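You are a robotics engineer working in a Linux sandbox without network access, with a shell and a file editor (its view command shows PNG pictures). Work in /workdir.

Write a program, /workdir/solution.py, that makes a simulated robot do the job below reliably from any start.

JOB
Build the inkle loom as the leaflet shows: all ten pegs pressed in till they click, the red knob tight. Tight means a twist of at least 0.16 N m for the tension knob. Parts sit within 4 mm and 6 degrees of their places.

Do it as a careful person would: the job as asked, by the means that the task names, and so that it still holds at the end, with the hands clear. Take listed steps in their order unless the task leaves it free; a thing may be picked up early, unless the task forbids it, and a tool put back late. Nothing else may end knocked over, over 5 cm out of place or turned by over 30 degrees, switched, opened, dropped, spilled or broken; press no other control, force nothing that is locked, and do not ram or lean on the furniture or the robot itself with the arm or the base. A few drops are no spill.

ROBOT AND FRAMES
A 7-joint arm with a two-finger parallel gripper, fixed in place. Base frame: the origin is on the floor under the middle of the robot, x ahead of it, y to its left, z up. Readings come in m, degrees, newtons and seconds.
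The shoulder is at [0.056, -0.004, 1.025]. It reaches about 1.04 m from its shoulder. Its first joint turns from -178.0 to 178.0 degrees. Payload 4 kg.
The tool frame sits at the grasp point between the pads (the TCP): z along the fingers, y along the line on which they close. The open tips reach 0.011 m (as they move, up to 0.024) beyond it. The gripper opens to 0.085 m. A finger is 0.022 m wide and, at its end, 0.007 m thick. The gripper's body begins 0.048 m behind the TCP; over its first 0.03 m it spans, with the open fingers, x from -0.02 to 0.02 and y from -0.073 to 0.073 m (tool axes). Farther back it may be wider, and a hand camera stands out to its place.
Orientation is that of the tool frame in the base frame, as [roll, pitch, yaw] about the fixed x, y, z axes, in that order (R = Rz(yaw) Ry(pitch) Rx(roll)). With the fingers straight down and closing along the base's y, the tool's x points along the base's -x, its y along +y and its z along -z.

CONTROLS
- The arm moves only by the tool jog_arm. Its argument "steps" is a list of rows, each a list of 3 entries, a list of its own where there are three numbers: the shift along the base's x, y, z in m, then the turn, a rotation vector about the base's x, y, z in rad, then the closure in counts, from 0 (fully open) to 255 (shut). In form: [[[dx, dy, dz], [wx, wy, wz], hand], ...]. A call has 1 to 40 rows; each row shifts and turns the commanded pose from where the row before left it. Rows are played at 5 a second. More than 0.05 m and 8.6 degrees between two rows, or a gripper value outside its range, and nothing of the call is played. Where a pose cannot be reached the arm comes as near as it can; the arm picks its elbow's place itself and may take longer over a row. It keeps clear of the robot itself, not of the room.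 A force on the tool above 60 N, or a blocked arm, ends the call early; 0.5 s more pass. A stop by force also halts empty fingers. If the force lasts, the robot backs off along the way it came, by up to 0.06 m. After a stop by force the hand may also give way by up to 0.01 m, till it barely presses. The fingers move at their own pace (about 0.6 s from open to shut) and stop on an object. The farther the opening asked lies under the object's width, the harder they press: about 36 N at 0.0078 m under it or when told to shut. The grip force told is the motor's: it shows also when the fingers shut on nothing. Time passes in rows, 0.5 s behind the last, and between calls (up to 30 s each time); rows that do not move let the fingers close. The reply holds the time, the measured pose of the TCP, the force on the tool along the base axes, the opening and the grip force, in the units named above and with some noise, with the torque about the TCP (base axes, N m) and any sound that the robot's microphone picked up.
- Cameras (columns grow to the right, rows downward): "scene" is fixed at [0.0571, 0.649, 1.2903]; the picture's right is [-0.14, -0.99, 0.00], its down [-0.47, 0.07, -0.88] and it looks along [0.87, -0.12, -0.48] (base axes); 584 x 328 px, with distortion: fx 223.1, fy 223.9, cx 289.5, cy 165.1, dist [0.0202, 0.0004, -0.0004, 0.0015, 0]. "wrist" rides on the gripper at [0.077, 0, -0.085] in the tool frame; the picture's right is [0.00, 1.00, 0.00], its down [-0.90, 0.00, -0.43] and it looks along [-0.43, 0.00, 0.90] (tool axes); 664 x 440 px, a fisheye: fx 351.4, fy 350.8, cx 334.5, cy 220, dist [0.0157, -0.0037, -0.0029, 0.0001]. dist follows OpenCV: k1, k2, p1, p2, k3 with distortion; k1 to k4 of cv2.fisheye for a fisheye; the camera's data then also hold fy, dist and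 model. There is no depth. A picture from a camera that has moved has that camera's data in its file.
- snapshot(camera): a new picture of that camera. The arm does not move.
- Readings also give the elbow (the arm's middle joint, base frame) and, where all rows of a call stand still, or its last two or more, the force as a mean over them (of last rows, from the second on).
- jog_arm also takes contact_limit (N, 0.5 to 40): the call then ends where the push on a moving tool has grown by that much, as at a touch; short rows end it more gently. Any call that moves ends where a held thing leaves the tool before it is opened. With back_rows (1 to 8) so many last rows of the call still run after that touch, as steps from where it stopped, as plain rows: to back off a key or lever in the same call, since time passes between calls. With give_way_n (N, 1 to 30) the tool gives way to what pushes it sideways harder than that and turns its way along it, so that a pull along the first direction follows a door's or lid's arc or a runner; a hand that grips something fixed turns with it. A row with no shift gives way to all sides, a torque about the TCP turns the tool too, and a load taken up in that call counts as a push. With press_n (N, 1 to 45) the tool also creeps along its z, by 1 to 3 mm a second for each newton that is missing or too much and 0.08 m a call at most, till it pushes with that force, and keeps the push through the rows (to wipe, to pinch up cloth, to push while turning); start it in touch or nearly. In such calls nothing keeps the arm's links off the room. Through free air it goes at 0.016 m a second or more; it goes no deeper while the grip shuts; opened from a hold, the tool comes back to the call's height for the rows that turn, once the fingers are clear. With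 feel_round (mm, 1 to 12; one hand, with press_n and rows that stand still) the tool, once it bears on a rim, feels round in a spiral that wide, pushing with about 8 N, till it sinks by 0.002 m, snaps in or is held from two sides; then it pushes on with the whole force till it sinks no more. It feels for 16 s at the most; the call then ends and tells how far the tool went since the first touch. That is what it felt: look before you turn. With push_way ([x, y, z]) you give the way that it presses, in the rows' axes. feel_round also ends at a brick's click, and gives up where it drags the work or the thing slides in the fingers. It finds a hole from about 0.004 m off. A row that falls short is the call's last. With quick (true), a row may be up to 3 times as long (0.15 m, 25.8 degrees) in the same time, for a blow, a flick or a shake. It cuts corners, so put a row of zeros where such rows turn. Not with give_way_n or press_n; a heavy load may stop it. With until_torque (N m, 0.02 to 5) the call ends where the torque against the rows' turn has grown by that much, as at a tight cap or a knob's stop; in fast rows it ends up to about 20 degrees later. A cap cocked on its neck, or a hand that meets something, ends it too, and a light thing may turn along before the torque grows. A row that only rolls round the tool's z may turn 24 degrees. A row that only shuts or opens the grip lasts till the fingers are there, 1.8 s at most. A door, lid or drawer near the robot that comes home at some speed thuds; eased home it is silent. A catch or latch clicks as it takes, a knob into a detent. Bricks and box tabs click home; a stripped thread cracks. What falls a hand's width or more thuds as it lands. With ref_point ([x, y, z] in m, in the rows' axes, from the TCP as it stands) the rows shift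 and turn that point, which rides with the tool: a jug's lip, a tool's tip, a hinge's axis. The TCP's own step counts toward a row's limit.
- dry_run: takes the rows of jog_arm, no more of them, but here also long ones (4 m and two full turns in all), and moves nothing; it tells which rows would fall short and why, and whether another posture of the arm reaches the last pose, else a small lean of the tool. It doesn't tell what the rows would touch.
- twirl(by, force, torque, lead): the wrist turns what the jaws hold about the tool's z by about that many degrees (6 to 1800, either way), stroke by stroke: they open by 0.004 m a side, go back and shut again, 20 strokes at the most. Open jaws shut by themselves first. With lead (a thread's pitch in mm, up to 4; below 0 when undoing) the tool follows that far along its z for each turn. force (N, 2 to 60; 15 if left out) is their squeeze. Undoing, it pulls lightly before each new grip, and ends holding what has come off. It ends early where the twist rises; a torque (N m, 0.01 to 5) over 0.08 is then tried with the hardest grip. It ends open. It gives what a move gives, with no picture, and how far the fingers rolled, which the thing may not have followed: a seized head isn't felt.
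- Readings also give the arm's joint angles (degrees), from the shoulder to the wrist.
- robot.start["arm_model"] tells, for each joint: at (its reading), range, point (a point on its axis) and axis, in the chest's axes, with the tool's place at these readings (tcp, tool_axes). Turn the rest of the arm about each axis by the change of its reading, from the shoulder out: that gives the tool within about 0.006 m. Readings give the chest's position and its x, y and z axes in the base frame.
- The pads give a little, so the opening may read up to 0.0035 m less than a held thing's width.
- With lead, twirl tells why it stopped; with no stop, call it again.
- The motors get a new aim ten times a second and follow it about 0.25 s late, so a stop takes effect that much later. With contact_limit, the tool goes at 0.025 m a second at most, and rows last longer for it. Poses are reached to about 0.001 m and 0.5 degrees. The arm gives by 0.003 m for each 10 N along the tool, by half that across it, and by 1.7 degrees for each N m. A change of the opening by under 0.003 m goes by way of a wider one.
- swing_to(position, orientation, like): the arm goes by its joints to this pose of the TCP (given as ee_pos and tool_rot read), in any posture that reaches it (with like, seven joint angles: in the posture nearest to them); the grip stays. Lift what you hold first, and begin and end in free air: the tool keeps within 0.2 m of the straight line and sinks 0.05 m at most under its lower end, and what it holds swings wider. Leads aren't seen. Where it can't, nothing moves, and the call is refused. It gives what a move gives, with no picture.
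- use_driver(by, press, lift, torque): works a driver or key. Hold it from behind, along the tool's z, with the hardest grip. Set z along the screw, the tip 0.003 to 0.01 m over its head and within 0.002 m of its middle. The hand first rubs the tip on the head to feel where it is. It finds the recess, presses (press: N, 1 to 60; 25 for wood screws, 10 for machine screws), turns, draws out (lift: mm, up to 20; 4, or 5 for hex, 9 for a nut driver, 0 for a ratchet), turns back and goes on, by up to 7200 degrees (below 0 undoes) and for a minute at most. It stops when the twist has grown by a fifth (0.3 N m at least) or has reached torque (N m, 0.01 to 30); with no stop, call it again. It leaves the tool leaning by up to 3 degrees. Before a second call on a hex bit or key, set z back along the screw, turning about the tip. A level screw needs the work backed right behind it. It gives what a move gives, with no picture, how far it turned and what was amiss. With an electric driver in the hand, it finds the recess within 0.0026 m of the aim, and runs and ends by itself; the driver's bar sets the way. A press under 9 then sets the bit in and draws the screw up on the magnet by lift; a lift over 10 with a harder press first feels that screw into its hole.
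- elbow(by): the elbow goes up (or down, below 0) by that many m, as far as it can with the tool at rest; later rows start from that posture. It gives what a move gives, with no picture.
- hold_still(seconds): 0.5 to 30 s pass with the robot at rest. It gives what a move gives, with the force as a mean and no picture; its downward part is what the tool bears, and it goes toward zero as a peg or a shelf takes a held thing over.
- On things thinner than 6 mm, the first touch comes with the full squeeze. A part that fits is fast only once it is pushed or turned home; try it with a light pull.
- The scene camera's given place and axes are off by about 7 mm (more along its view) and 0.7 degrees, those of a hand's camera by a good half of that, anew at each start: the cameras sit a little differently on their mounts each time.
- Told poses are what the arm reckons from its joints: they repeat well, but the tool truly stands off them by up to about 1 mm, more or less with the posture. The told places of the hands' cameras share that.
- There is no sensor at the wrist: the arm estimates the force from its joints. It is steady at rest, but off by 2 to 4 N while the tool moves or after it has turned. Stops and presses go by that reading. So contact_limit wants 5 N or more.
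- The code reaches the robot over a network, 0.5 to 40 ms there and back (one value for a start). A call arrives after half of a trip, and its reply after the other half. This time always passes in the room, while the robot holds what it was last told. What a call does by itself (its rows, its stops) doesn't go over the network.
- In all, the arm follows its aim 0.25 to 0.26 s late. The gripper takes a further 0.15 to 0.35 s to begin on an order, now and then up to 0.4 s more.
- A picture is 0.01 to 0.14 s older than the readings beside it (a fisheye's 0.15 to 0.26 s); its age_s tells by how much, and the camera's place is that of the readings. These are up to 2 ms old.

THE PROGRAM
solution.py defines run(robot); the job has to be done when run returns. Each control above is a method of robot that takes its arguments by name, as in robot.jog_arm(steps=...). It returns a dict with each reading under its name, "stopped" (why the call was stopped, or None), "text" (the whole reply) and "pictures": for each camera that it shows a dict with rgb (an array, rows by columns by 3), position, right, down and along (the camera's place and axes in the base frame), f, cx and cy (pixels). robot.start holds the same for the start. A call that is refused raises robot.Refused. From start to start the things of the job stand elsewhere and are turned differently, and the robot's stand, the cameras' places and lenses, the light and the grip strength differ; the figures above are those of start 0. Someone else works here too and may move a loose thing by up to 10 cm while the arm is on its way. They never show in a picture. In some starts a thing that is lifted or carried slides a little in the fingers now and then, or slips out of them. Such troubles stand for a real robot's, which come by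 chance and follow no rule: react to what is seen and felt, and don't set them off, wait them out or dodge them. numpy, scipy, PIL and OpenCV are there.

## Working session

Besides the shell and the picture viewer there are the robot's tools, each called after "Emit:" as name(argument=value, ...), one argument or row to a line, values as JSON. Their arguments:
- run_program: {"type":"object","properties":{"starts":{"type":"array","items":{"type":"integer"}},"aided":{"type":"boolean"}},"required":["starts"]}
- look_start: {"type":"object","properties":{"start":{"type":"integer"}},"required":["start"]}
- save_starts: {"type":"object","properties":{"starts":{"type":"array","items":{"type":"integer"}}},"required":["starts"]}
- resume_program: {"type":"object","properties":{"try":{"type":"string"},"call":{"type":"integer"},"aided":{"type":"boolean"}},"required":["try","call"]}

Start 0 reads:
time: 0.0
ee_pos: [0.4647, 0.0321, 1.0182]
tool_rot: [-180.0, 0.0, 180.0]
force: [0.0, 0.0, 0.0]
ft_torque: [0.0, 0.0, 0.0]
grip_width: 0.0851
gripper_force: 0.1
joint angles: [-43.7, 41.6, -87.4, 92.7, 41.6, 86.3, 133.9]
elbow: [0.2501, -0.1981, 1.3441]
chest position: [-0.0001, 0.0001, 1.0248]
chest axes: [[1.0, 0.0, 0.0], [0.0, 1.0, 0.0], [0.0, 0.0, 1.0]]
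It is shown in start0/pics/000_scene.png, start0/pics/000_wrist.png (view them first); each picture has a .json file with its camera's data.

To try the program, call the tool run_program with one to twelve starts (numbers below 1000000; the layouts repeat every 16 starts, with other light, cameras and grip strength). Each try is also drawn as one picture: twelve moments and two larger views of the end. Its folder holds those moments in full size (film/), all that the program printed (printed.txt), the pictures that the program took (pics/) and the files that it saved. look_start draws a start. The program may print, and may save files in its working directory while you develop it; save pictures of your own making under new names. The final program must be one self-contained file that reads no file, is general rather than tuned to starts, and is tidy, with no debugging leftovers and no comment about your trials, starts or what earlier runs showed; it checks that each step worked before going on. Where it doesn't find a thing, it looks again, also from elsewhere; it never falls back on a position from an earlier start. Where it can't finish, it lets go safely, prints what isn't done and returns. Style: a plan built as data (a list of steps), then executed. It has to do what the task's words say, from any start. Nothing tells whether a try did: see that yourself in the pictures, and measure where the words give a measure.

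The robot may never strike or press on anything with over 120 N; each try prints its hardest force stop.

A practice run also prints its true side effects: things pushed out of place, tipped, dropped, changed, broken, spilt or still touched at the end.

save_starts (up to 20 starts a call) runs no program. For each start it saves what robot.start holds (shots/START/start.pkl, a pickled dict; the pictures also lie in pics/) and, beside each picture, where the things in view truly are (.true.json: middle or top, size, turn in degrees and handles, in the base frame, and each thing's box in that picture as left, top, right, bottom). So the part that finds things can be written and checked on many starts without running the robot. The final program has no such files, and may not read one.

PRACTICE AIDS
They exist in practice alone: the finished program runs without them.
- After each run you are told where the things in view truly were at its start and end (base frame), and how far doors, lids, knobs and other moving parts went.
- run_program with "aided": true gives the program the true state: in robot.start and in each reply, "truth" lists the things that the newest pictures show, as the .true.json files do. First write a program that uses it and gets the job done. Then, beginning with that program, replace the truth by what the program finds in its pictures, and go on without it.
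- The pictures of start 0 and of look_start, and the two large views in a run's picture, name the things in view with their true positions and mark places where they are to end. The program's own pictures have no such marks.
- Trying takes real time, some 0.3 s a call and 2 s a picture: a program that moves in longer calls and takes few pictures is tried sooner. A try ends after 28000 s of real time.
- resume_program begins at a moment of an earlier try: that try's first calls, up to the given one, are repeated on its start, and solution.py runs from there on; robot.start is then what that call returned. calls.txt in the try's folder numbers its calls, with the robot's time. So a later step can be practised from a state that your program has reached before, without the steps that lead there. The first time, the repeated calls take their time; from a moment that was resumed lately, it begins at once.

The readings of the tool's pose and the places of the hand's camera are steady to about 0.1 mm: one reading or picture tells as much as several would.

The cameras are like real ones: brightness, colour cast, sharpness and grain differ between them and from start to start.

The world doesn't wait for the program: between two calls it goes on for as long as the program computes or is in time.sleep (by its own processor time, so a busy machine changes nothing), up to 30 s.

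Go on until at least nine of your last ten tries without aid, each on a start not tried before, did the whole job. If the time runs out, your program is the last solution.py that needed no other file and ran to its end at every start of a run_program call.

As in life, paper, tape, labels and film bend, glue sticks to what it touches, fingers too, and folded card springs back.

```bash
cd /workdir && ls -laR . | head -50 && cat start0/pics/*.json && nproc && free -g && python3 -c "import numpy, scipy, cv2, PIL, sys; print(sys.version, numpy.__version__, scipy.__version__, cv2.__version__, PIL.__version__)"
```

```text
.:
total 16
drwxr-xr-x  4 agent agent 4096 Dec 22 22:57 .
drwxr-xr-x 22 root  root  4096 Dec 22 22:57 ..
drwxr-xr-x  2 agent agent 4096 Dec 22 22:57 pics
drwxr-xr-x  3 agent agent 4096 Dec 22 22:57 start0

./pics:
total 8
drwxr-xr-x 2 agent agent 4096 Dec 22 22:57 .
drwxr-xr-x 4 agent agent 4096 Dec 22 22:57 ..

./start0:
total 12
drwxr-xr-x 3 agent agent 4096 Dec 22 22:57 .
drwxr-xr-x 4 agent agent 4096 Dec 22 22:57 ..
drwxr-xr-x 2 agent agent 4096 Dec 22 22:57 pics

./start0/pics:
total 796
drwxr-xr-x 2 agent agent   4096 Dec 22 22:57 .
drwxr-xr-x 3 agent agent   4096 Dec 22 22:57 ..
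-rw-r--r-- 1 agent agent    274 Jan  1  1970 000_scene.json
-rw-r--r-- 1 agent agent 360025 Jan  1  1970 000_scene.png
-rw-r--r-- 1 agent agent    269 Jan  1  1970 000_wrist.json
-rw-r--r-- 1 agent agent 434236 Jan  1  1970 000_wrist.png
{"position": [0.0571, 0.649, 1.2903], "right": [-0.1379, -0.9904, 0.0], "down": [-0.4741, 0.066, -0.878], "along": [0.8696, -0.1211, -0.4787], "f": 223.1, "cx": 289.5, "cy": 165.1, "fy": 223.9, "dist": [0.0202, 0.0004, -0.0004, 0.0015, 0], "model": "radial", "age_s": 0.093}{"position": [0.3879, 0.032, 1.1019], "right": [0.0025, 1.0, 0.0011], "down": [0.9027, -0.0027, 0.4302], "along": [0.4302, -0.0, -0.9027], "f": 351.4, "cx": 334.5, "cy": 220.0, "fy": 350.8, "dist": [0.0157, -0.0037, -0.0029, 0.0001], "model": "fisheye", "age_s": 0.208}2
               total        used        free      shared  buff/cache   available
Mem:               3           0           3           0           0           3
Swap:              0           0           0
3.13.15 (main, Aug  5 2026, 12:25:43) [GCC 15.3.0] 2.3.5 1.16.1 4.12.0 12.3.0
```

View /workdir/start0/pics/000_scene.png

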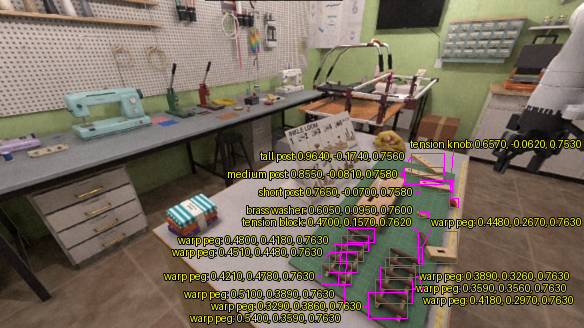

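View /workdir/start0/pics/000_wrist.png

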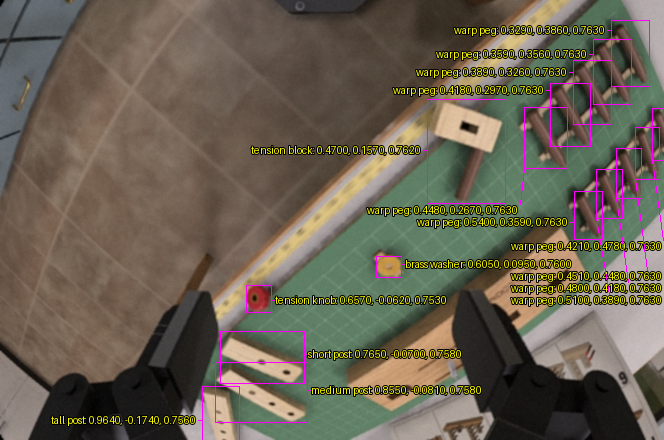

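Emit:
save_starts(
  starts=[0,1,2,3,4,5,6,7,8,9,10,11,12,13,14,15],
)

```text
shots/0: start.pkl, pics/000_scene.true.json, pics/000_wrist.true.json
shots/1: start.pkl, pics/000_scene.true.json, pics/000_wrist.true.json
shots/2: start.pkl, pics/000_scene.true.json, pics/000_wrist.true.json
shots/3: start.pkl, pics/000_scene.true.json, pics/000_wrist.true.json
shots/4: start.pkl, pics/000_scene.true.json, pics/000_wrist.true.json
shots/5: start.pkl, pics/000_scene.true.json, pics/000_wrist.true.json
shots/6: start.pkl, pics/000_scene.true.json, pics/000_wrist.true.json
shots/7: start.pkl, pics/000_scene.true.json, pics/000_wrist.true.json
shots/8: start.pkl, pics/000_scene.true.json, pics/000_wrist.true.json
shots/9: start.pkl, pics/000_scene.true.json, pics/000_wrist.true.json
shots/10: start.pkl, pics/000_scene.true.json, pics/000_wrist.true.json
shots/11: start.pkl, pics/000_scene.true.json, pics/000_wrist.true.json
shots/12: start.pkl, pics/000_scene.true.json, pics/000_wrist.true.json
shots/13: start.pkl, pics/000_scene.true.json, pics/000_wrist.true.json
shots/14: start.pkl, pics/000_scene.true.json, pics/000_wrist.true.json
shots/15: start.pkl, pics/000_scene.true.json, pics/000_wrist.true.json
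```

Emit:
look_start(
  start=1,
)

```text
time: 0.0
ee_pos: [0.4204, 0.1861, 1.0823]
tool_rot: [-180.0, 0.0, 180.0]
force: [0.0, 0.0, 0.0]
ft_torque: [0.0, 0.0, 0.0]
grip_width: 0.0853
gripper_force: 0.0
joint angles: [3.2, 15.6, -32.1, 84.1, 8.3, 82.7, 144.6]
elbow: [0.1701, -0.0001, 1.431]
chest position: [-0.0001, 0.0002, 1.0247]
chest axes: [[1.0, 0.0004, 0.0], [-0.0004, 1.0, 0.0], [0.0, 0.0, 1.0]]
pictures: runs/002_start1/pics/000_scene.png, runs/002_start1/pics/000_wrist.png
```

```bash
cd /workdir && find shots/0 runs -type f && cat shots/0/pics/000_scene.true.json && echo && cat shots/0/pics/000_wrist.true.json && python3 -c "
import pickle
d=pickle.load(open('shots/0/start.pkl','rb'))
for k,v in d.items():
    if k=='pictures':
        for c,p in v.items():
            print(c,{kk:(vv if kk!='rgb' else vv.shape) for kk,vv in p.items()})
    else: print(k,':',v)
"
```

```text
shots/0/start.pkl
shots/0/pics/000_wrist.true.json
shots/0/pics/000_scene.png
shots/0/pics/000_wrist.json
shots/0/pics/000_scene.json
shots/0/pics/000_scene.true.json
shots/0/pics/000_wrist.png
runs/002_start1/pics/000_scene.png
runs/002_start1/pics/000_wrist.json
runs/002_start1/pics/000_scene.json
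runs/002_start1/pics/000_wrist.png
{"time_s": 0.0, "things": [{"name": "short post", "centre": [0.765, -0.07, 0.758], "size": [0.04, 0.114, 0.015], "yaw": -32.0, "tilt": 0, "foot_top_z": [0.751, 0.766], "box": [419, 180, 452, 193]}, {"name": "tall post", "centre": [0.964, -0.174, 0.756], "size": [0.04, 0.234, 0.015], "yaw": -98.0, "tilt": 5, "foot_top_z": [0.74, 0.773], "box": [411, 153, 444, 175]}, {"name": "medium post", "centre": [0.855, -0.081, 0.758], "size": [0.04, 0.154, 0.015], "yaw": -45.0, "tilt": 0, "foot_top_z": [0.751, 0.766], "box": [404, 167, 443, 184]}, {"name": "tension block", "centre": [0.47, 0.157, 0.762], "size": [0.066, 0.094, 0.022], "yaw": 76.0, "tilt": 0, "foot_top_z": [0.751, 0.773], "box": [418, 231, 457, 263]}, {"name": "brass washer", "centre": [0.605, 0.095, 0.76], "size": [0.028, 0.028, 0.002], "yaw": -45.0, "tilt": 0, "foot_top_z": [0.759, 0.761], "box": [419, 212, 428, 217]}, {"name": "warp peg", "centre": [0.329, 0.386, 0.763], "size": [0.014, 0.014, 0.081], "yaw": -45.0, "tilt": 90, "foot_top_z": [0.756, 0.77], "box": [368, 292, 407, 318]}, {"name": "warp peg", "centre": [0.359, 0.356, 0.763], "size": [0.014, 0.014, 0.081], "yaw": -45.0, "tilt": 90, "foot_top_z": [0.756, 0.77], "box": [375, 279, 412, 303]}, {"name": "warp peg", "centre": [0.389, 0.326, 0.763], "size": [0.014, 0.014, 0.081], "yaw": -45.0, "tilt": 90, "foot_top_z": [0.756, 0.77], "box": [380, 267, 415, 289]}, {"name": "warp peg", "centre": [0.418, 0.297, 0.763], "size": [0.014, 0.014, 0.081], "yaw": -45.0, "tilt": 90, "foot_top_z": [0.756, 0.77], "box": [385, 257, 419, 277]}, {"name": "warp peg", "centre": [0.448, 0.267, 0.763], "size": [0.014, 0.014, 0.081], "yaw": -45.0, "tilt": 90, "foot_top_z": [0.756, 0.77], "box": [389, 247, 422, 265]}, {"name": "warp peg", "centre":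 [0.421, 0.478, 0.763], "size": [0.014, 0.014, 0.081], "yaw": -45.0, "tilt": 90, "foot_top_z": [0.756, 0.77], "box": [321, 263, 351, 284]}, {"name": "warp peg", "centre": [0.451, 0.448, 0.763], "size": [0.014, 0.014, 0.081], "yaw": -45.0, "tilt": 90, "foot_top_z": [0.756, 0.77], "box": [329, 252, 357, 272]}, {"name": "warp peg", "centre": [0.48, 0.418, 0.763], "size": [0.014, 0.014, 0.081], "yaw": -45.0, "tilt": 90, "foot_top_z": [0.756, 0.77], "box": [335, 244, 363, 261]}, {"name": "warp peg", "centre": [0.51, 0.389, 0.763], "size": [0.014, 0.014, 0.081], "yaw": -45.0, "tilt": 90, "foot_top_z": [0.756, 0.77], "box": [341, 235, 368, 251]}, {"name": "warp peg", "centre": [0.54, 0.359, 0.763], "size": [0.014, 0.014, 0.081], "yaw": -45.0, "tilt": 90, "foot_top_z": [0.756, 0.77], "box": [347, 228, 374, 242]}, {"name": "tension knob", "centre": [0.657, -0.062, 0.753], "size": [0.032, 0.032, 0.016], "yaw": -57.0, "tilt": 46, "foot_top_z": [0.733, 0.773], "box": [449, 198, 458, 207]}]}
{"time_s": 0.0, "things": [{"name": "short post", "centre": [0.765, -0.07, 0.758], "size": [0.04, 0.114, 0.015], "yaw": -32.0, "tilt": 0, "foot_top_z": [0.751, 0.766], "box": [220, 331, 304, 383]}, {"name": "tall post", "centre": [0.964, -0.174, 0.756], "size": [0.04, 0.234, 0.015], "yaw": -98.0, "tilt": 5, "foot_top_z": [0.74, 0.773], "box": [202, 386, 239, 453]}, {"name": "medium post", "centre": [0.855, -0.081, 0.758], "size": [0.04, 0.154, 0.015], "yaw": -45.0, "tilt": 0, "foot_top_z": [0.751, 0.766], "box": [215, 362, 307, 422]}, {"name": "tension block", "centre": [0.47, 0.157, 0.762], "size": [0.066, 0.094, 0.022], "yaw": 76.0, "tilt": 0, "foot_top_z": [0.751, 0.773], "box": [427, 99, 505, 203]}, {"name": "brass washer", "centre": [0.605, 0.095, 0.76], "size": [0.028, 0.028, 0.002], "yaw":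 -45.0, "tilt": 0, "foot_top_z": [0.759, 0.761], "box": [376, 256, 401, 277]}, {"name": "warp peg", "centre": [0.329, 0.386, 0.763], "size": [0.014, 0.014, 0.081], "yaw": -45.0, "tilt": 90, "foot_top_z": [0.756, 0.77], "box": [611, 20, 649, 86]}, {"name": "warp peg", "centre": [0.359, 0.356, 0.763], "size": [0.014, 0.014, 0.081], "yaw": -45.0, "tilt": 90, "foot_top_z": [0.756, 0.77], "box": [593, 39, 631, 104]}, {"name": "warp peg", "centre": [0.389, 0.326, 0.763], "size": [0.014, 0.014, 0.081], "yaw": -45.0, "tilt": 90, "foot_top_z": [0.756, 0.77], "box": [573, 60, 611, 124]}, {"name": "warp peg", "centre": [0.418, 0.297, 0.763], "size": [0.014, 0.014, 0.081], "yaw": -45.0, "tilt": 90, "foot_top_z": [0.756, 0.77], "box": [550, 83, 590, 146]}, {"name": "warp peg", "centre": [0.448, 0.267, 0.763], "size": [0.014, 0.014, 0.081], "yaw": -45.0, "tilt": 90, "foot_top_z": [0.756, 0.77], "box": [524, 107, 567, 168]}, {"name": "warp peg", "centre": [0.421, 0.478, 0.763], "size": [0.014, 0.014, 0.081], "yaw": -45.0, "tilt": 90, "foot_top_z": [0.756, 0.77], "box": [652, 108, 675, 160]}, {"name": "warp peg", "centre": [0.451, 0.448, 0.763], "size": [0.014, 0.014, 0.081], "yaw": -45.0, "tilt": 90, "foot_top_z": [0.756, 0.77], "box": [635, 127, 659, 179]}, {"name": "warp peg", "centre": [0.48, 0.418, 0.763], "size": [0.014, 0.014, 0.081], "yaw": -45.0, "tilt": 90, "foot_top_z": [0.756, 0.77], "box": [616, 148, 641, 198]}, {"name": "warp peg", "centre": [0.51, 0.389, 0.763], "size": [0.014, 0.014, 0.081], "yaw": -45.0, "tilt": 90, "foot_top_z": [0.756, 0.77], "box": [596, 169, 622, 218]}, {"name": "warp peg", "centre": [0.54, 0.359, 0.763], "size": [0.014, 0.014, 0.081], "yaw": -45.0, "tilt": 90, "foot_top_z": [0.756, 0.77], "box": [574, 191, 602, 239]}, {"name": "tension knob", "centre":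 [0.657, -0.062, 0.753], "size": [0.032, 0.032, 0.016], "yaw": -57.0, "tilt": 46, "foot_top_z": [0.733, 0.773], "box": [246, 285, 271, 312]}]}stopped : None
text : time: 0.0
ee_pos: [0.4647, 0.0321, 1.0182]
tool_rot: [-180.0, 0.0, 180.0]
force: [0.0, 0.0, 0.0]
ft_torque: [0.0, 0.0, 0.0]
grip_width: 0.0851
gripper_force: 0.1
joint angles: [-43.7, 41.6, -87.4, 92.7, 41.6, 86.3, 133.9]
elbow: [0.2501, -0.1981, 1.3441]
chest position: [-0.0001, 0.0001, 1.0248]
chest axes: [[1.0, 0.0, 0.0], [0.0, 1.0, 0.0], [0.0, 0.0, 1.0]]
time : 0.0
ee_pos : [0.4647, 0.0321, 1.0182]
tool_rot : [-180.0, 0.0, 180.0]
force : [0.0, 0.0, 0.0]
ft_torque : [0.0, 0.0, 0.0]
grip_width : 0.0851
gripper_force : 0.1
joint angles : [-43.7, 41.6, -87.4, 92.7, 41.6, 86.3, 133.9]
elbow : [0.2501, -0.1981, 1.3441]
chest position : [-0.0001, 0.0001, 1.0248]
chest axes : [[1.0, 0.0, 0.0], [0.0, 1.0, 0.0], [0.0, 0.0, 1.0]]
scene {'position': array([0.0571, 0.649 , 1.2903]), 'right': array([-0.1379, -0.9904,  0.    ]), 'down': array([-0.4741,  0.066 , -0.878 ]), 'along': array([ 0.8696, -0.1211, -0.4787]), 'f': 223.1, 'cx': 289.5, 'cy': 165.1, 'fy': 223.9, 'dist': array([ 0.0202,  0.0004, -0.0004,  0.0015,  0.    ]), 'model': 'radial', 'age_s': 0.093, 'rgb': (328, 584, 3)}
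wrist {'position': array([0.3879, 0.032 , 1.1019]), 'right': array([0.0025, 1.    , 0.0011]), 'down': array([ 0.9027, -0.0027,  0.4302]), 'along': array([ 0.4302, -0.    , -0.9027]), 'f': 351.4, 'cx': 334.5, 'cy': 220.0, 'fy': 350.8, 'dist': array([ 0.0157, -0.0037, -0.0029,  0.0001]), 'model': 'fisheye', 'age_s': 0.208, 'rgb': (440, 664, 3)}
arm_model : {'at': [-43.71, 41.57, -87.38, 92.66, 41.61, 86.27, 133.91], 'range': [[-175.0, 175.0], [-126.0, 126.0], [-175.0, 175.0], [2.0, 145.0], [-175.0, 175.0], [-117.0, 117.0], [-175.0, 175.0]], 'point': [[0.06, 0.0, -0.1284], [0.0563, -0.0039, 0.0], [0.1528, -0.105, 0.1574], [0.2504, -0.1979, 0.319], [0.3914, -0.0446, 0.3097], [0.4646, 0.0317, 0.3028], [0.4645, 0.0319, 0.1354]], 'axis': [[0.0, 0.0, 1.0], [0.6911, 0.7228, 0.0], [-0.4796, 0.4585, -0.7482], [-0.5086, 0.5495, 0.6628], [-0.6921, -0.7189, 0.065], [-0.7204, 0.6935, 0.0002], [0.0001, -0.0002, 1.0]], 'slides': [False, False, False, False, False, False, False], 'tcp': [0.4645, 0.0319, -0.0067], 'tool_axes': [[-1.0, 0.0001, 0.0001], [0.0001, 1.0, 0.0002], [-0.0001, 0.0002, -1.0]]}
```

View /workdir/runs/002_start1/pics/000_scene.png

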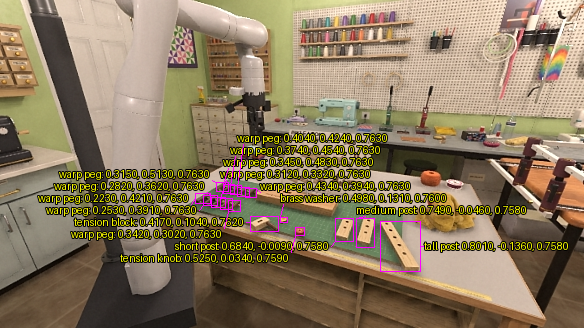

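View /workdir/runs/002_start1/pics/000_wrist.png

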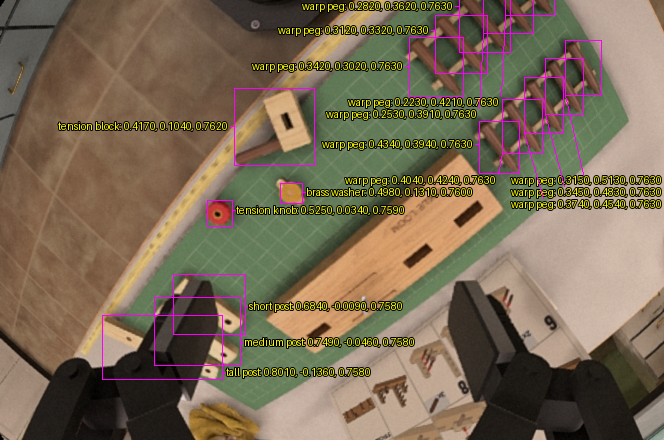

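```bash
cd /workdir && mkdir -p tmp && python3 -c "
import cv2, numpy as np
for cam in ['scene','wrist']:
    for k in range(4):
        ims=[]
        for s in range(4*k,4*k+4):
            im=cv2.imread(f'shots/{s}/pics/000_{cam}.png')
            print(cam,s,im.shape)
            im=cv2.resize(im,(876,492) if cam=='scene' else (830,550),interpolation=cv2.INTER_CUBIC)
            cv2.putText(im,str(s),(5,25),0,1,(0,255,255),2)
            ims.append(im)
        cv2.imwrite(f'tmp/m_{cam}{k}.png',np.vstack([np.hstack(ims[:2]),np.hstack(ims[2:])]))
"
python3 -c "
import json,pickle
for s in range(16):
    d=pickle.load(open(f'/workdir/shots/{s}/start.pkl','rb'))
    print('==',s,d['ee_pos'],d['tool_rot'],d['joint angles'],d['chest position'], d['pictures']['scene']['position'],d['pictures']['scene']['along'],d['pictures']['scene']['f'],d['pictures']['wrist']['f'])
    th={}
    for c in ['scene','wrist']:
        for t in json.load(open(f'/workdir/shots/{s}/pics/000_{c}.true.json'))['things']:
            th[(t['name'],tuple(t['centre']))]=t
    pegs=[t for t in th.values() if t['name']=='warp peg']
    for t in th.values():
        if t['name']!='warp peg': print('  ',t['name'],t['centre'],t['size'],t['yaw'],t['tilt'],t['foot_top_z'])
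    print('   pegs',len(pegs),[(p['centre'][0],p['centre'][1]) for p in pegs], set(p['yaw'] for p in pegs), set(p['centre'][2] for p in pegs), pegs[0]['size'] if pegs else None)
"
```

```text
scene 0 (328, 584, 3)
scene 1 (328, 584, 3)
scene 2 (328, 584, 3)
scene 3 (328, 584, 3)
scene 4 (328, 584, 3)
scene 5 (328, 584, 3)
scene 6 (328, 584, 3)
scene 7 (328, 584, 3)
scene 8 (328, 584, 3)
scene 9 (328, 584, 3)
scene 10 (328, 584, 3)
scene 11 (328, 584, 3)
scene 12 (328, 584, 3)
scene 13 (328, 584, 3)
scene 14 (328, 584, 3)
scene 15 (328, 584, 3)
wrist 0 (440, 664, 3)
wrist 1 (440, 664, 3)
wrist 2 (440, 664, 3)
wrist 3 (440, 664, 3)
wrist 4 (440, 664, 3)
wrist 5 (440, 664, 3)
wrist 6 (440, 664, 3)
wrist 7 (440, 664, 3)
wrist 8 (440, 664, 3)
wrist 9 (440, 664, 3)
wrist 10 (440, 664, 3)
wrist 11 (440, 664, 3)
wrist 12 (440, 664, 3)
wrist 13 (440, 664, 3)
wrist 14 (440, 664, 3)
wrist 15 (440, 664, 3)
== 0 [0.4647, 0.0321, 1.0182] [-180.0, 0.0, 180.0] [-43.7, 41.6, -87.4, 92.7, 41.6, 86.3, 133.9] [-0.0001, 0.0001, 1.0248] [0.0571 0.649  1.2903] [ 0.8696 -0.1211 -0.4787] 223.1 351.4
   short post [0.765, -0.07, 0.758] [0.04, 0.114, 0.015] -32.0 0 [0.751, 0.766]
   tall post [0.964, -0.174, 0.756] [0.04, 0.234, 0.015] -98.0 5 [0.74, 0.773]
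   medium post [0.855, -0.081, 0.758] [0.04, 0.154, 0.015] -45.0 0 [0.751, 0.766]
   tension block [0.47, 0.157, 0.762] [0.066, 0.094, 0.022] 76.0 0 [0.751, 0.773]
   brass washer [0.605, 0.095, 0.76] [0.028, 0.028, 0.002] -45.0 0 [0.759, 0.761]
   tension knob [0.657, -0.062, 0.753] [0.032, 0.032, 0.016] -57.0 46 [0.733, 0.773]
   pegs 10 [(0.329, 0.386), (0.359, 0.356), (0.389, 0.326), (0.418, 0.297), (0.448, 0.267), (0.421, 0.478), (0.451, 0.448), (0.48, 0.418), (0.51, 0.389), (0.54, 0.359)] {-45.0} {0.763} [0.014, 0.014, 0.081]
== 1 [0.4204, 0.1861, 1.0823] [-180.0, 0.0, 180.0] [3.2, 15.6, -32.1, 84.1, 8.3, 82.7, 144.6] [-0.0001, 0.0002, 1.0247] [ 0.2228 -0.6429  1.2912] [ 0.3422  0.8652 -0.3666] 251.9 351.4
   short post [0.684, -0.009, 0.758] [0.04, 0.114, 0.015] -45.0 0 [0.751, 0.766]
   tall post [0.801, -0.136, 0.758] [0.04, 0.234, 0.015] -23.0 0 [0.751, 0.766]
   medium post [0.749, -0.046, 0.758] [0.04, 0.154, 0.015] -45.0 0 [0.751, 0.766]
   tension block [0.417, 0.104, 0.762] [0.066, 0.094, 0.022] 20.0 0 [0.751, 0.773]
   brass washer [0.498, 0.131, 0.76] [0.028, 0.028, 0.002] -45.0 0 [0.759, 0.761]
   tension knob [0.525, 0.034, 0.759] [0.032, 0.032, 0.016] 26.0 0 [0.751, 0.767]
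   pegs 10 [(0.223, 0.421), (0.253, 0.391), (0.282, 0.362), (0.312, 0.332), (0.342, 0.302), (0.315, 0.513), (0.345, 0.483), (0.374, 0.454), (0.404, 0.424), (0.434, 0.394)] {-45.0} {0.763} [0.014, 0.014, 0.081]
== 2 [0.3495, 0.2989, 1.1059] [179.9, 0.0, -180.0] [44.8, 14.0, -1.2, 79.2, 0.3, 86.7, 134.0] [0.0, 0.0001, 1.0248] [ 0.2201 -0.4933  1.4495] [ 0.0139  0.8111 -0.5847] 223.6 351.4
   short post [0.633, -0.09, 0.758] [0.04, 0.114, 0.015] -140.0 0 [0.751, 0.766]
   tall post [0.939, -0.14, 0.758] [0.04, 0.234, 0.015] -56.0 0 [0.751, 0.766]
   medium post [0.747, -0.101, 0.758] [0.04, 0.154, 0.015] -139.0 0 [0.751, 0.766]
   tension block [0.498, 0.122, 0.762] [0.066, 0.094, 0.022] 45.0 0 [0.751, 0.773]
   brass washer [0.569, 0.06, 0.76] [0.028, 0.028, 0.002] -45.0 0 [0.759, 0.761]
   tension knob [0.525, 0.019, 0.759] [0.032, 0.032, 0.016] -154.0 0 [0.751, 0.767]
   pegs 10 [(0.294, 0.35), (0.323, 0.321), (0.353, 0.291), (0.383, 0.261), (0.413, 0.232), (0.386, 0.442), (0.415, 0.413), (0.445, 0.383), (0.475, 0.353), (0.504, 0.324)] {-45.0} {0.763} [0.014, 0.014, 0.081]
== 3 [0.4556, -0.0596, 1.0587] [-179.9, 0.1, -179.8] [118.7, -44.7, 79.6, 91.2, 44.2, 96.5, 143.2] [-0.0001, 0.0, 1.0249] [0.4038 0.6453 1.2887] [ 0.4653 -0.5713 -0.6761] 203.0 351.4
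   short post [0.6, -0.149, 0.756] [0.04, 0.114, 0.015] -124.0 17 [0.74, 0.771]
   tall post [0.894, -0.153, 0.758] [0.04, 0.234, 0.015] -54.0 0 [0.751, 0.766]
   medium post [0.784, -0.152, 0.758] [0.04, 0.154, 0.015] -45.0 0 [0.751, 0.766]
   tension block [0.416, 0.117, 0.762] [0.066, 0.094, 0.022] -31.0 0 [0.751, 0.773]
   brass washer [0.534, 0.025, 0.76] [0.028, 0.028, 0.002] -45.0 0 [0.759, 0.761]
   tension knob [0.624, -0.058, 0.759] [0.032, 0.032, 0.016] -125.0 0 [0.751, 0.767]
   pegs 10 [(0.258, 0.315), (0.288, 0.285), (0.318, 0.256), (0.347, 0.226), (0.377, 0.196), (0.35, 0.407), (0.38, 0.377), (0.41, 0.348), (0.439, 0.318), (0.469, 0.288)] {-45.0} {0.763} [0.014, 0.014, 0.081]
== 4 [0.4794, 0.0834, 1.0366] [180.0, 0.0, 180.0] [-29.1, 29.6, -64.3, 86.4, 26.8, 80.8, 143.5] [-0.0, -0.0, 1.0248] [0.0565 0.6502 1.2894] [ 0.8013  0.019  -0.5979] 174.1 351.4
   short post [0.781, 0.03, 0.758] [0.04, 0.114, 0.015] 120.0 0 [0.751, 0.766]
   tall post [0.899, -0.069, 0.758] [0.04, 0.234, 0.015] -45.0 0 [0.751, 0.766]
   medium post [0.82, -0.046, 0.758] [0.04, 0.154, 0.015] -45.0 0 [0.751, 0.766]
   tension block [0.461, 0.174, 0.762] [0.066, 0.094, 0.022] -60.0 0 [0.751, 0.773]
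   brass washer [0.569, 0.131, 0.76] [0.028, 0.028, 0.002] -45.0 0 [0.759, 0.761]
   tension knob [0.365, 0.214, 0.748] [0.032, 0.032, 0.016] 90.0 0 [0.74, 0.756]
   pegs 10 [(0.294, 0.421), (0.323, 0.392), (0.353, 0.362), (0.383, 0.332), (0.412, 0.302), (0.386, 0.513), (0.415, 0.483), (0.445, 0.454), (0.475, 0.424), (0.504, 0.394)] {-45.0} {0.763} [0.014, 0.014, 0.081]
== 5 [0.4687, 0.275, 1.0345] [-180.0, 0.0, -180.0] [23.6, 27.1, -16.8, 74.5, 7.7, 79.5, 140.0] [0.0001, -0.0001, 1.0247] [ 0.4005 -0.4932  1.2898] [ 0.0566  0.8308 -0.5537] 238.5 351.4
   short post [0.637, 0.025, 0.758] [0.04, 0.114, 0.015] 114.0 0 [0.751, 0.766]
   tall post [0.862, -0.104, 0.758] [0.04, 0.234, 0.015] 99.0 7 [0.74, 0.776]
   medium post [0.784, -0.01, 0.758] [0.04, 0.154, 0.015] -45.0 0 [0.751, 0.766]
   tension block [0.458, 0.227, 0.762] [0.066, 0.094, 0.022] 33.0 0 [0.751, 0.773]
   brass washer [0.534, 0.166, 0.76] [0.028, 0.028, 0.002] -45.0 0 [0.759, 0.761]
   tension knob [0.535, 0.044, 0.748] [0.032, 0.032, 0.016] -8.0 0 [0.74, 0.756]
   pegs 10 [(0.258, 0.457), (0.288, 0.427), (0.318, 0.397), (0.347, 0.367), (0.377, 0.338), (0.35, 0.548), (0.38, 0.519), (0.41, 0.489), (0.439, 0.459), (0.469, 0.43)] {-45.0} {0.763} [0.014, 0.014, 0.081]
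== 6 [0.4571, 0.2937, 1.0302] [-180.0, 0.0, -179.9] [28.7, 26.9, -12.4, 75.0, 5.7, 78.7, 139.1] [0.0, 0.0001, 1.0248] [ 0.2247 -0.6467  1.4484] [ 0.5689  0.4068 -0.7148] 196.7 351.4
   short post [0.813, -0.046, 0.758] [0.04, 0.114, 0.015] -135.0 0 [0.751, 0.766]
   tall post [0.93, -0.184, 0.758] [0.04, 0.234, 0.015] -9.0 7 [0.74, 0.775]
   medium post [0.929, 0.05, 0.758] [0.04, 0.154, 0.015] 65.0 0 [0.751, 0.766]
   tension block [0.638, 0.016, 0.762] [0.066, 0.094, 0.022] -50.0 0 [0.751, 0.773]
   brass washer [0.605, 0.096, 0.76] [0.028, 0.028, 0.002] -45.0 0 [0.759, 0.761]
   tension knob [0.75, 0.029, 0.759] [0.032, 0.032, 0.016] 106.0 0 [0.751, 0.767]
   pegs 10 [(0.329, 0.386), (0.359, 0.356), (0.388, 0.326), (0.418, 0.297), (0.448, 0.267), (0.421, 0.478), (0.451, 0.448), (0.48, 0.418), (0.51, 0.389), (0.54, 0.359)] {-45.0} {0.763} [0.014, 0.014, 0.081]
== 7 [0.3642, 0.3175, 1.0615] [180.0, 0.0, -180.0] [42.8, 18.2, -4.6, 81.7, 1.4, 80.2, 132.6] [0.0002, -0.0002, 1.0248] [ 0.3987 -0.6428  1.2905] [-0.1564  0.8786 -0.4512] 206.8 351.4
   short post [0.719, 0.026, 0.758] [0.04, 0.114, 0.015] -45.0 0 [0.751, 0.766]
   tall post [0.864, -0.034, 0.758] [0.04, 0.234, 0.015] -45.0 0 [0.751, 0.766]
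   medium post [0.784, -0.011, 0.758] [0.04, 0.154, 0.015] -45.0 0 [0.751, 0.766]
   tension block [0.442, 0.237, 0.762] [0.066, 0.094, 0.022] 73.0 0 [0.751, 0.773]
   brass washer [0.534, 0.166, 0.76] [0.028, 0.028, 0.002] -45.0 0 [0.759, 0.761]
   tension knob [0.511, 0.084, 0.754] [0.032, 0.032, 0.016] 110.0 51 [0.731, 0.777]
   pegs 10 [(0.258, 0.456), (0.288, 0.427), (0.318, 0.397), (0.348, 0.367), (0.377, 0.338), (0.35, 0.548), (0.38, 0.519), (0.41, 0.489), (0.439, 0.459), (0.469, 0.43)] {-45.0} {0.763} [0.014, 0.014, 0.081]
== 8 [0.3236, 0.3313, 1.0145] [180.0, 0.0, -179.9] [50.3, 17.5, -1.3, 91.5, 0.4, 71.1, 128.4] [0.0001, 0.0001, 1.0247] [ 0.0559 -0.4975  1.2893] [ 0.7295  0.3155 -0.6068] 206.8 351.4
   short post [0.866, -0.032, 0.758] [0.04, 0.114, 0.015] 50.0 0 [0.751, 0.766]
   tall post [0.838, -0.223, 0.756] [0.04, 0.234, 0.015] 156.0 8 [0.74, 0.771]
   medium post [0.657, -0.083, 0.758] [0.04, 0.154, 0.015] -10.0 0 [0.751, 0.766]
   tension block [0.398, 0.123, 0.762] [0.066, 0.094, 0.022] 9.0 0 [0.751, 0.773]
   brass washer [0.498, 0.06, 0.76] [0.028, 0.028, 0.002] -45.0 0 [0.759, 0.761]
   tension knob [0.763, 0.008, 0.759] [0.032, 0.032, 0.016] -171.0 0 [0.751, 0.767]
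   pegs 10 [(0.223, 0.35), (0.253, 0.321), (0.282, 0.291), (0.312, 0.261), (0.342, 0.232), (0.315, 0.442), (0.345, 0.413), (0.374, 0.383), (0.404, 0.353), (0.434, 0.324)] {-45.0} {0.763} [0.014, 0.014, 0.081]
== 9 [0.4564, 0.0538, 1.0683] [-180.0, 0.0, 180.0] [-35.6, 23.0, -63.2, 86.7, 20.6, 83.0, 151.6] [-0.0001, -0.0001, 1.025] [0.0564 0.6484 1.2894] [ 0.7782 -0.1906 -0.5984] 234.6 351.4
   short post [0.691, 0.073, 0.758] [0.04, 0.114, 0.015] 179.0 0 [0.751, 0.766]
   tall post [0.899, 0.002, 0.758] [0.04, 0.234, 0.015] -45.0 0 [0.751, 0.766]
   medium post [0.82, 0.025, 0.758] [0.04, 0.154, 0.015] -45.0 0 [0.751, 0.766]
   tension block [0.471, 0.236, 0.762] [0.066, 0.094, 0.022] -173.0 0 [0.751, 0.773]
   brass washer [0.569, 0.202, 0.76] [0.028, 0.028, 0.002] -45.0 0 [0.759, 0.761]
   tension knob [0.877, 0.144, 0.759] [0.032, 0.032, 0.016] 28.0 0 [0.751, 0.767]
   pegs 10 [(0.294, 0.492), (0.323, 0.462), (0.353, 0.433), (0.383, 0.403), (0.412, 0.373), (0.386, 0.584), (0.415, 0.554), (0.445, 0.524), (0.475, 0.495), (0.504, 0.465)] {-45.0} {0.763} [0.014, 0.014, 0.081]
== 10 [0.1826, 0.3291, 1.1024] [179.9, 0.1, 179.9] [69.4, 5.2, 0.0, 90.7, 0.0, 84.1, 110.5] [-0.0001, 0.0001, 1.0248] [0.0496 0.6472 1.4466] [-0.0561 -0.3546 -0.9333] 194.5 351.4
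   short post [0.87, 0.122, 0.758] [0.04, 0.114, 0.015] 105.0 0 [0.751, 0.766]
   tall post [1.007, -0.031, 0.755] [0.04, 0.234, 0.015] -163.0 4 [0.74, 0.77]
   medium post [0.635, 0.171, 0.758] [0.04, 0.154, 0.015] -41.0 0 [0.751, 0.766]
   tension block [0.527, 0.315, 0.762] [0.066, 0.094, 0.022] -45.0 0 [0.751, 0.773]
   brass washer [0.604, 0.237, 0.76] [0.028, 0.028, 0.002] -45.0 0 [0.759, 0.761]
   tension knob [0.412, 0.324, 0.753] [0.032, 0.032, 0.016] 112.0 43 [0.732, 0.774]
   pegs 10 [(0.329, 0.527), (0.359, 0.498), (0.388, 0.468), (0.418, 0.438), (0.448, 0.409), (0.421, 0.619), (0.451, 0.59), (0.48, 0.56), (0.51, 0.53), (0.54, 0.5)] {-45.0} {0.763} [0.014, 0.014, 0.081]
== 11 [0.4445, 0.1471, 1.101] [179.9, 0.1, 180.0] [-15.5, 20.6, -53.3, 79.6, 16.4, 87.8, 143.3] [-0.0, -0.0, 1.0248] [0.0546 0.6464 1.4485] [ 0.5594 -0.4456 -0.6989] 253.5 351.4
   short post [0.692, 0.06, 0.758] [0.04, 0.114, 0.015] -69.0 0 [0.751, 0.766]
   tall post [0.899, 0.002, 0.758] [0.04, 0.234, 0.015] -45.0 0 [0.751, 0.766]
   medium post [0.82, 0.025, 0.758] [0.04, 0.154, 0.015] -45.0 0 [0.751, 0.766]
   tension block [0.441, 0.317, 0.762] [0.066, 0.094, 0.022] 140.0 0 [0.751, 0.773]
   brass washer [0.569, 0.202, 0.76] [0.028, 0.028, 0.002] -45.0 0 [0.759, 0.761]
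   tension knob [0.586, 0.062, 0.748] [0.032, 0.032, 0.016] -178.0 0 [0.74, 0.757]
   pegs 10 [(0.294, 0.492), (0.323, 0.462), (0.353, 0.433), (0.383, 0.403), (0.412, 0.373), (0.386, 0.584), (0.415, 0.554), (0.445, 0.524), (0.475, 0.495), (0.504, 0.465)] {-45.0} {0.763} [0.014, 0.014, 0.081]
== 12 [0.4601, -0.0004, 1.0719] [179.9, -0.1, 179.9] [127.9, -45.5, 77.4, 89.0, 44.8, 99.6, 133.7] [0.0002, 0.0, 1.0249] [0.2254 0.6475 1.2887] [ 0.6653 -0.3093 -0.6795] 181.1 351.4
   short post [0.682, 0.139, 0.758] [0.04, 0.114, 0.015] -142.0 0 [0.751, 0.766]
   tall post [0.893, 0.115, 0.758] [0.04, 0.234, 0.015] -88.0 0 [0.751, 0.766]
   medium post [0.61, 0.059, 0.757] [0.04, 0.154, 0.015] -128.0 20 [0.74, 0.773]
   tension block [0.494, 0.307, 0.762] [0.066, 0.094, 0.022] 119.0 0 [0.751, 0.773]
   brass washer [0.534, 0.237, 0.76] [0.028, 0.028, 0.002] -45.0 0 [0.759, 0.761]
   tension knob [0.835, 0.235, 0.759] [0.032, 0.032, 0.016] 38.0 0 [0.751, 0.767]
   pegs 10 [(0.258, 0.527), (0.288, 0.497), (0.318, 0.468), (0.348, 0.438), (0.377, 0.408), (0.35, 0.619), (0.38, 0.589), (0.41, 0.56), (0.439, 0.53), (0.469, 0.5)] {-45.0} {0.763} [0.014, 0.014, 0.081]
== 13 [0.457, 0.1137, 1.1002] [180.0, 0.0, 180.0] [-22.2, 22.2, -57.3, 79.3, 18.5, 88.4, 146.4] [0.0001, 0.0, 1.0249] [0.2234 0.4948 1.289 ] [ 0.4224 -0.6394 -0.6424] 174.1 351.4
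   short post [0.754, -0.009, 0.758] [0.04, 0.114, 0.015] -45.0 0 [0.751, 0.766]
   tall post [0.899, -0.069, 0.758] [0.04, 0.234, 0.015] -45.0 0 [0.751, 0.766]
   medium post [0.82, -0.046, 0.758] [0.04, 0.154, 0.015] -45.0 0 [0.751, 0.766]
   tension block [0.418, 0.193, 0.762] [0.066, 0.094, 0.022] 27.0 0 [0.751, 0.773]
   brass washer [0.569, 0.131, 0.76] [0.028, 0.028, 0.002] -45.0 0 [0.759, 0.761]
   tension knob [0.714, 0.055, 0.759] [0.032, 0.032, 0.016] 28.0 0 [0.751, 0.767]
   pegs 10 [(0.294, 0.421), (0.323, 0.392), (0.353, 0.362), (0.383, 0.332), (0.412, 0.302), (0.386, 0.513), (0.415, 0.483), (0.445, 0.454), (0.475, 0.424), (0.504, 0.394)] {-45.0} {0.763} [0.014, 0.014, 0.081]
== 14 [0.4705, -0.2723, 1.0136] [-180.0, 0.0, -180.0] [-16.3, 27.7, 28.4, 78.6, -13.1, 76.9, -135.2] [-0.0001, 0.0, 1.0249] [0.0495 0.4946 1.4481] [-0.0626 -0.6603 -0.7484] 183.9 351.4
   short post [0.853, -0.027, 0.758] [0.04, 0.114, 0.015] -33.0 0 [0.751, 0.766]
   tall post [1.007, -0.14, 0.758] [0.04, 0.234, 0.015] -44.0 0 [0.751, 0.766]
   medium post [0.733, -0.122, 0.758] [0.04, 0.154, 0.015] 51.0 0 [0.751, 0.766]
   tension block [0.563, 0.101, 0.762] [0.066, 0.094, 0.022] -128.0 0 [0.751, 0.773]
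   brass washer [0.605, 0.025, 0.76] [0.028, 0.028, 0.002] -45.0 0 [0.759, 0.761]
   tension knob [0.543, 0.01, 0.759] [0.032, 0.032, 0.016] -161.0 0 [0.751, 0.767]
   pegs 10 [(0.329, 0.315), (0.359, 0.285), (0.388, 0.256), (0.418, 0.226), (0.448, 0.196), (0.421, 0.407), (0.451, 0.377), (0.48, 0.348), (0.51, 0.318), (0.54, 0.288)] {-45.0} {0.763} [0.014, 0.014, 0.081]
== 15 [0.4976, -0.0814, 1.042] [180.0, 0.0, 180.0] [10.8, 20.4, 31.2, 84.5, -10.6, 78.0, -159.1] [-0.0001, 0.0001, 1.0246] [0.2262 0.4997 1.4489] [ 0.7585 -0.0383 -0.6506] 174.1 351.4
   short post [0.641, 0.057, 0.758] [0.04, 0.114, 0.015] -49.0 0 [0.751, 0.766]
   tall post [0.9, -0.092, 0.758] [0.04, 0.234, 0.015] -104.0 0 [0.751, 0.766]
   medium post [0.739, -0.119, 0.758] [0.04, 0.154, 0.015] 54.0 0 [0.751, 0.766]
   tension block [0.471, 0.124, 0.762] [0.066, 0.094, 0.022] -11.0 0 [0.751, 0.773]
   brass washer [0.605, 0.096, 0.76] [0.028, 0.028, 0.002] -45.0 0 [0.759, 0.761]
   tension knob [0.53, 0.188, 0.759] [0.032, 0.032, 0.016] -135.0 0 [0.751, 0.767]
   pegs 10 [(0.329, 0.386), (0.359, 0.356), (0.388, 0.326), (0.418, 0.297), (0.448, 0.267), (0.421, 0.478), (0.451, 0.448), (0.48, 0.418), (0.51, 0.389), (0.54, 0.359)] {-45.0} {0.763} [0.014, 0.014, 0.081]
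```

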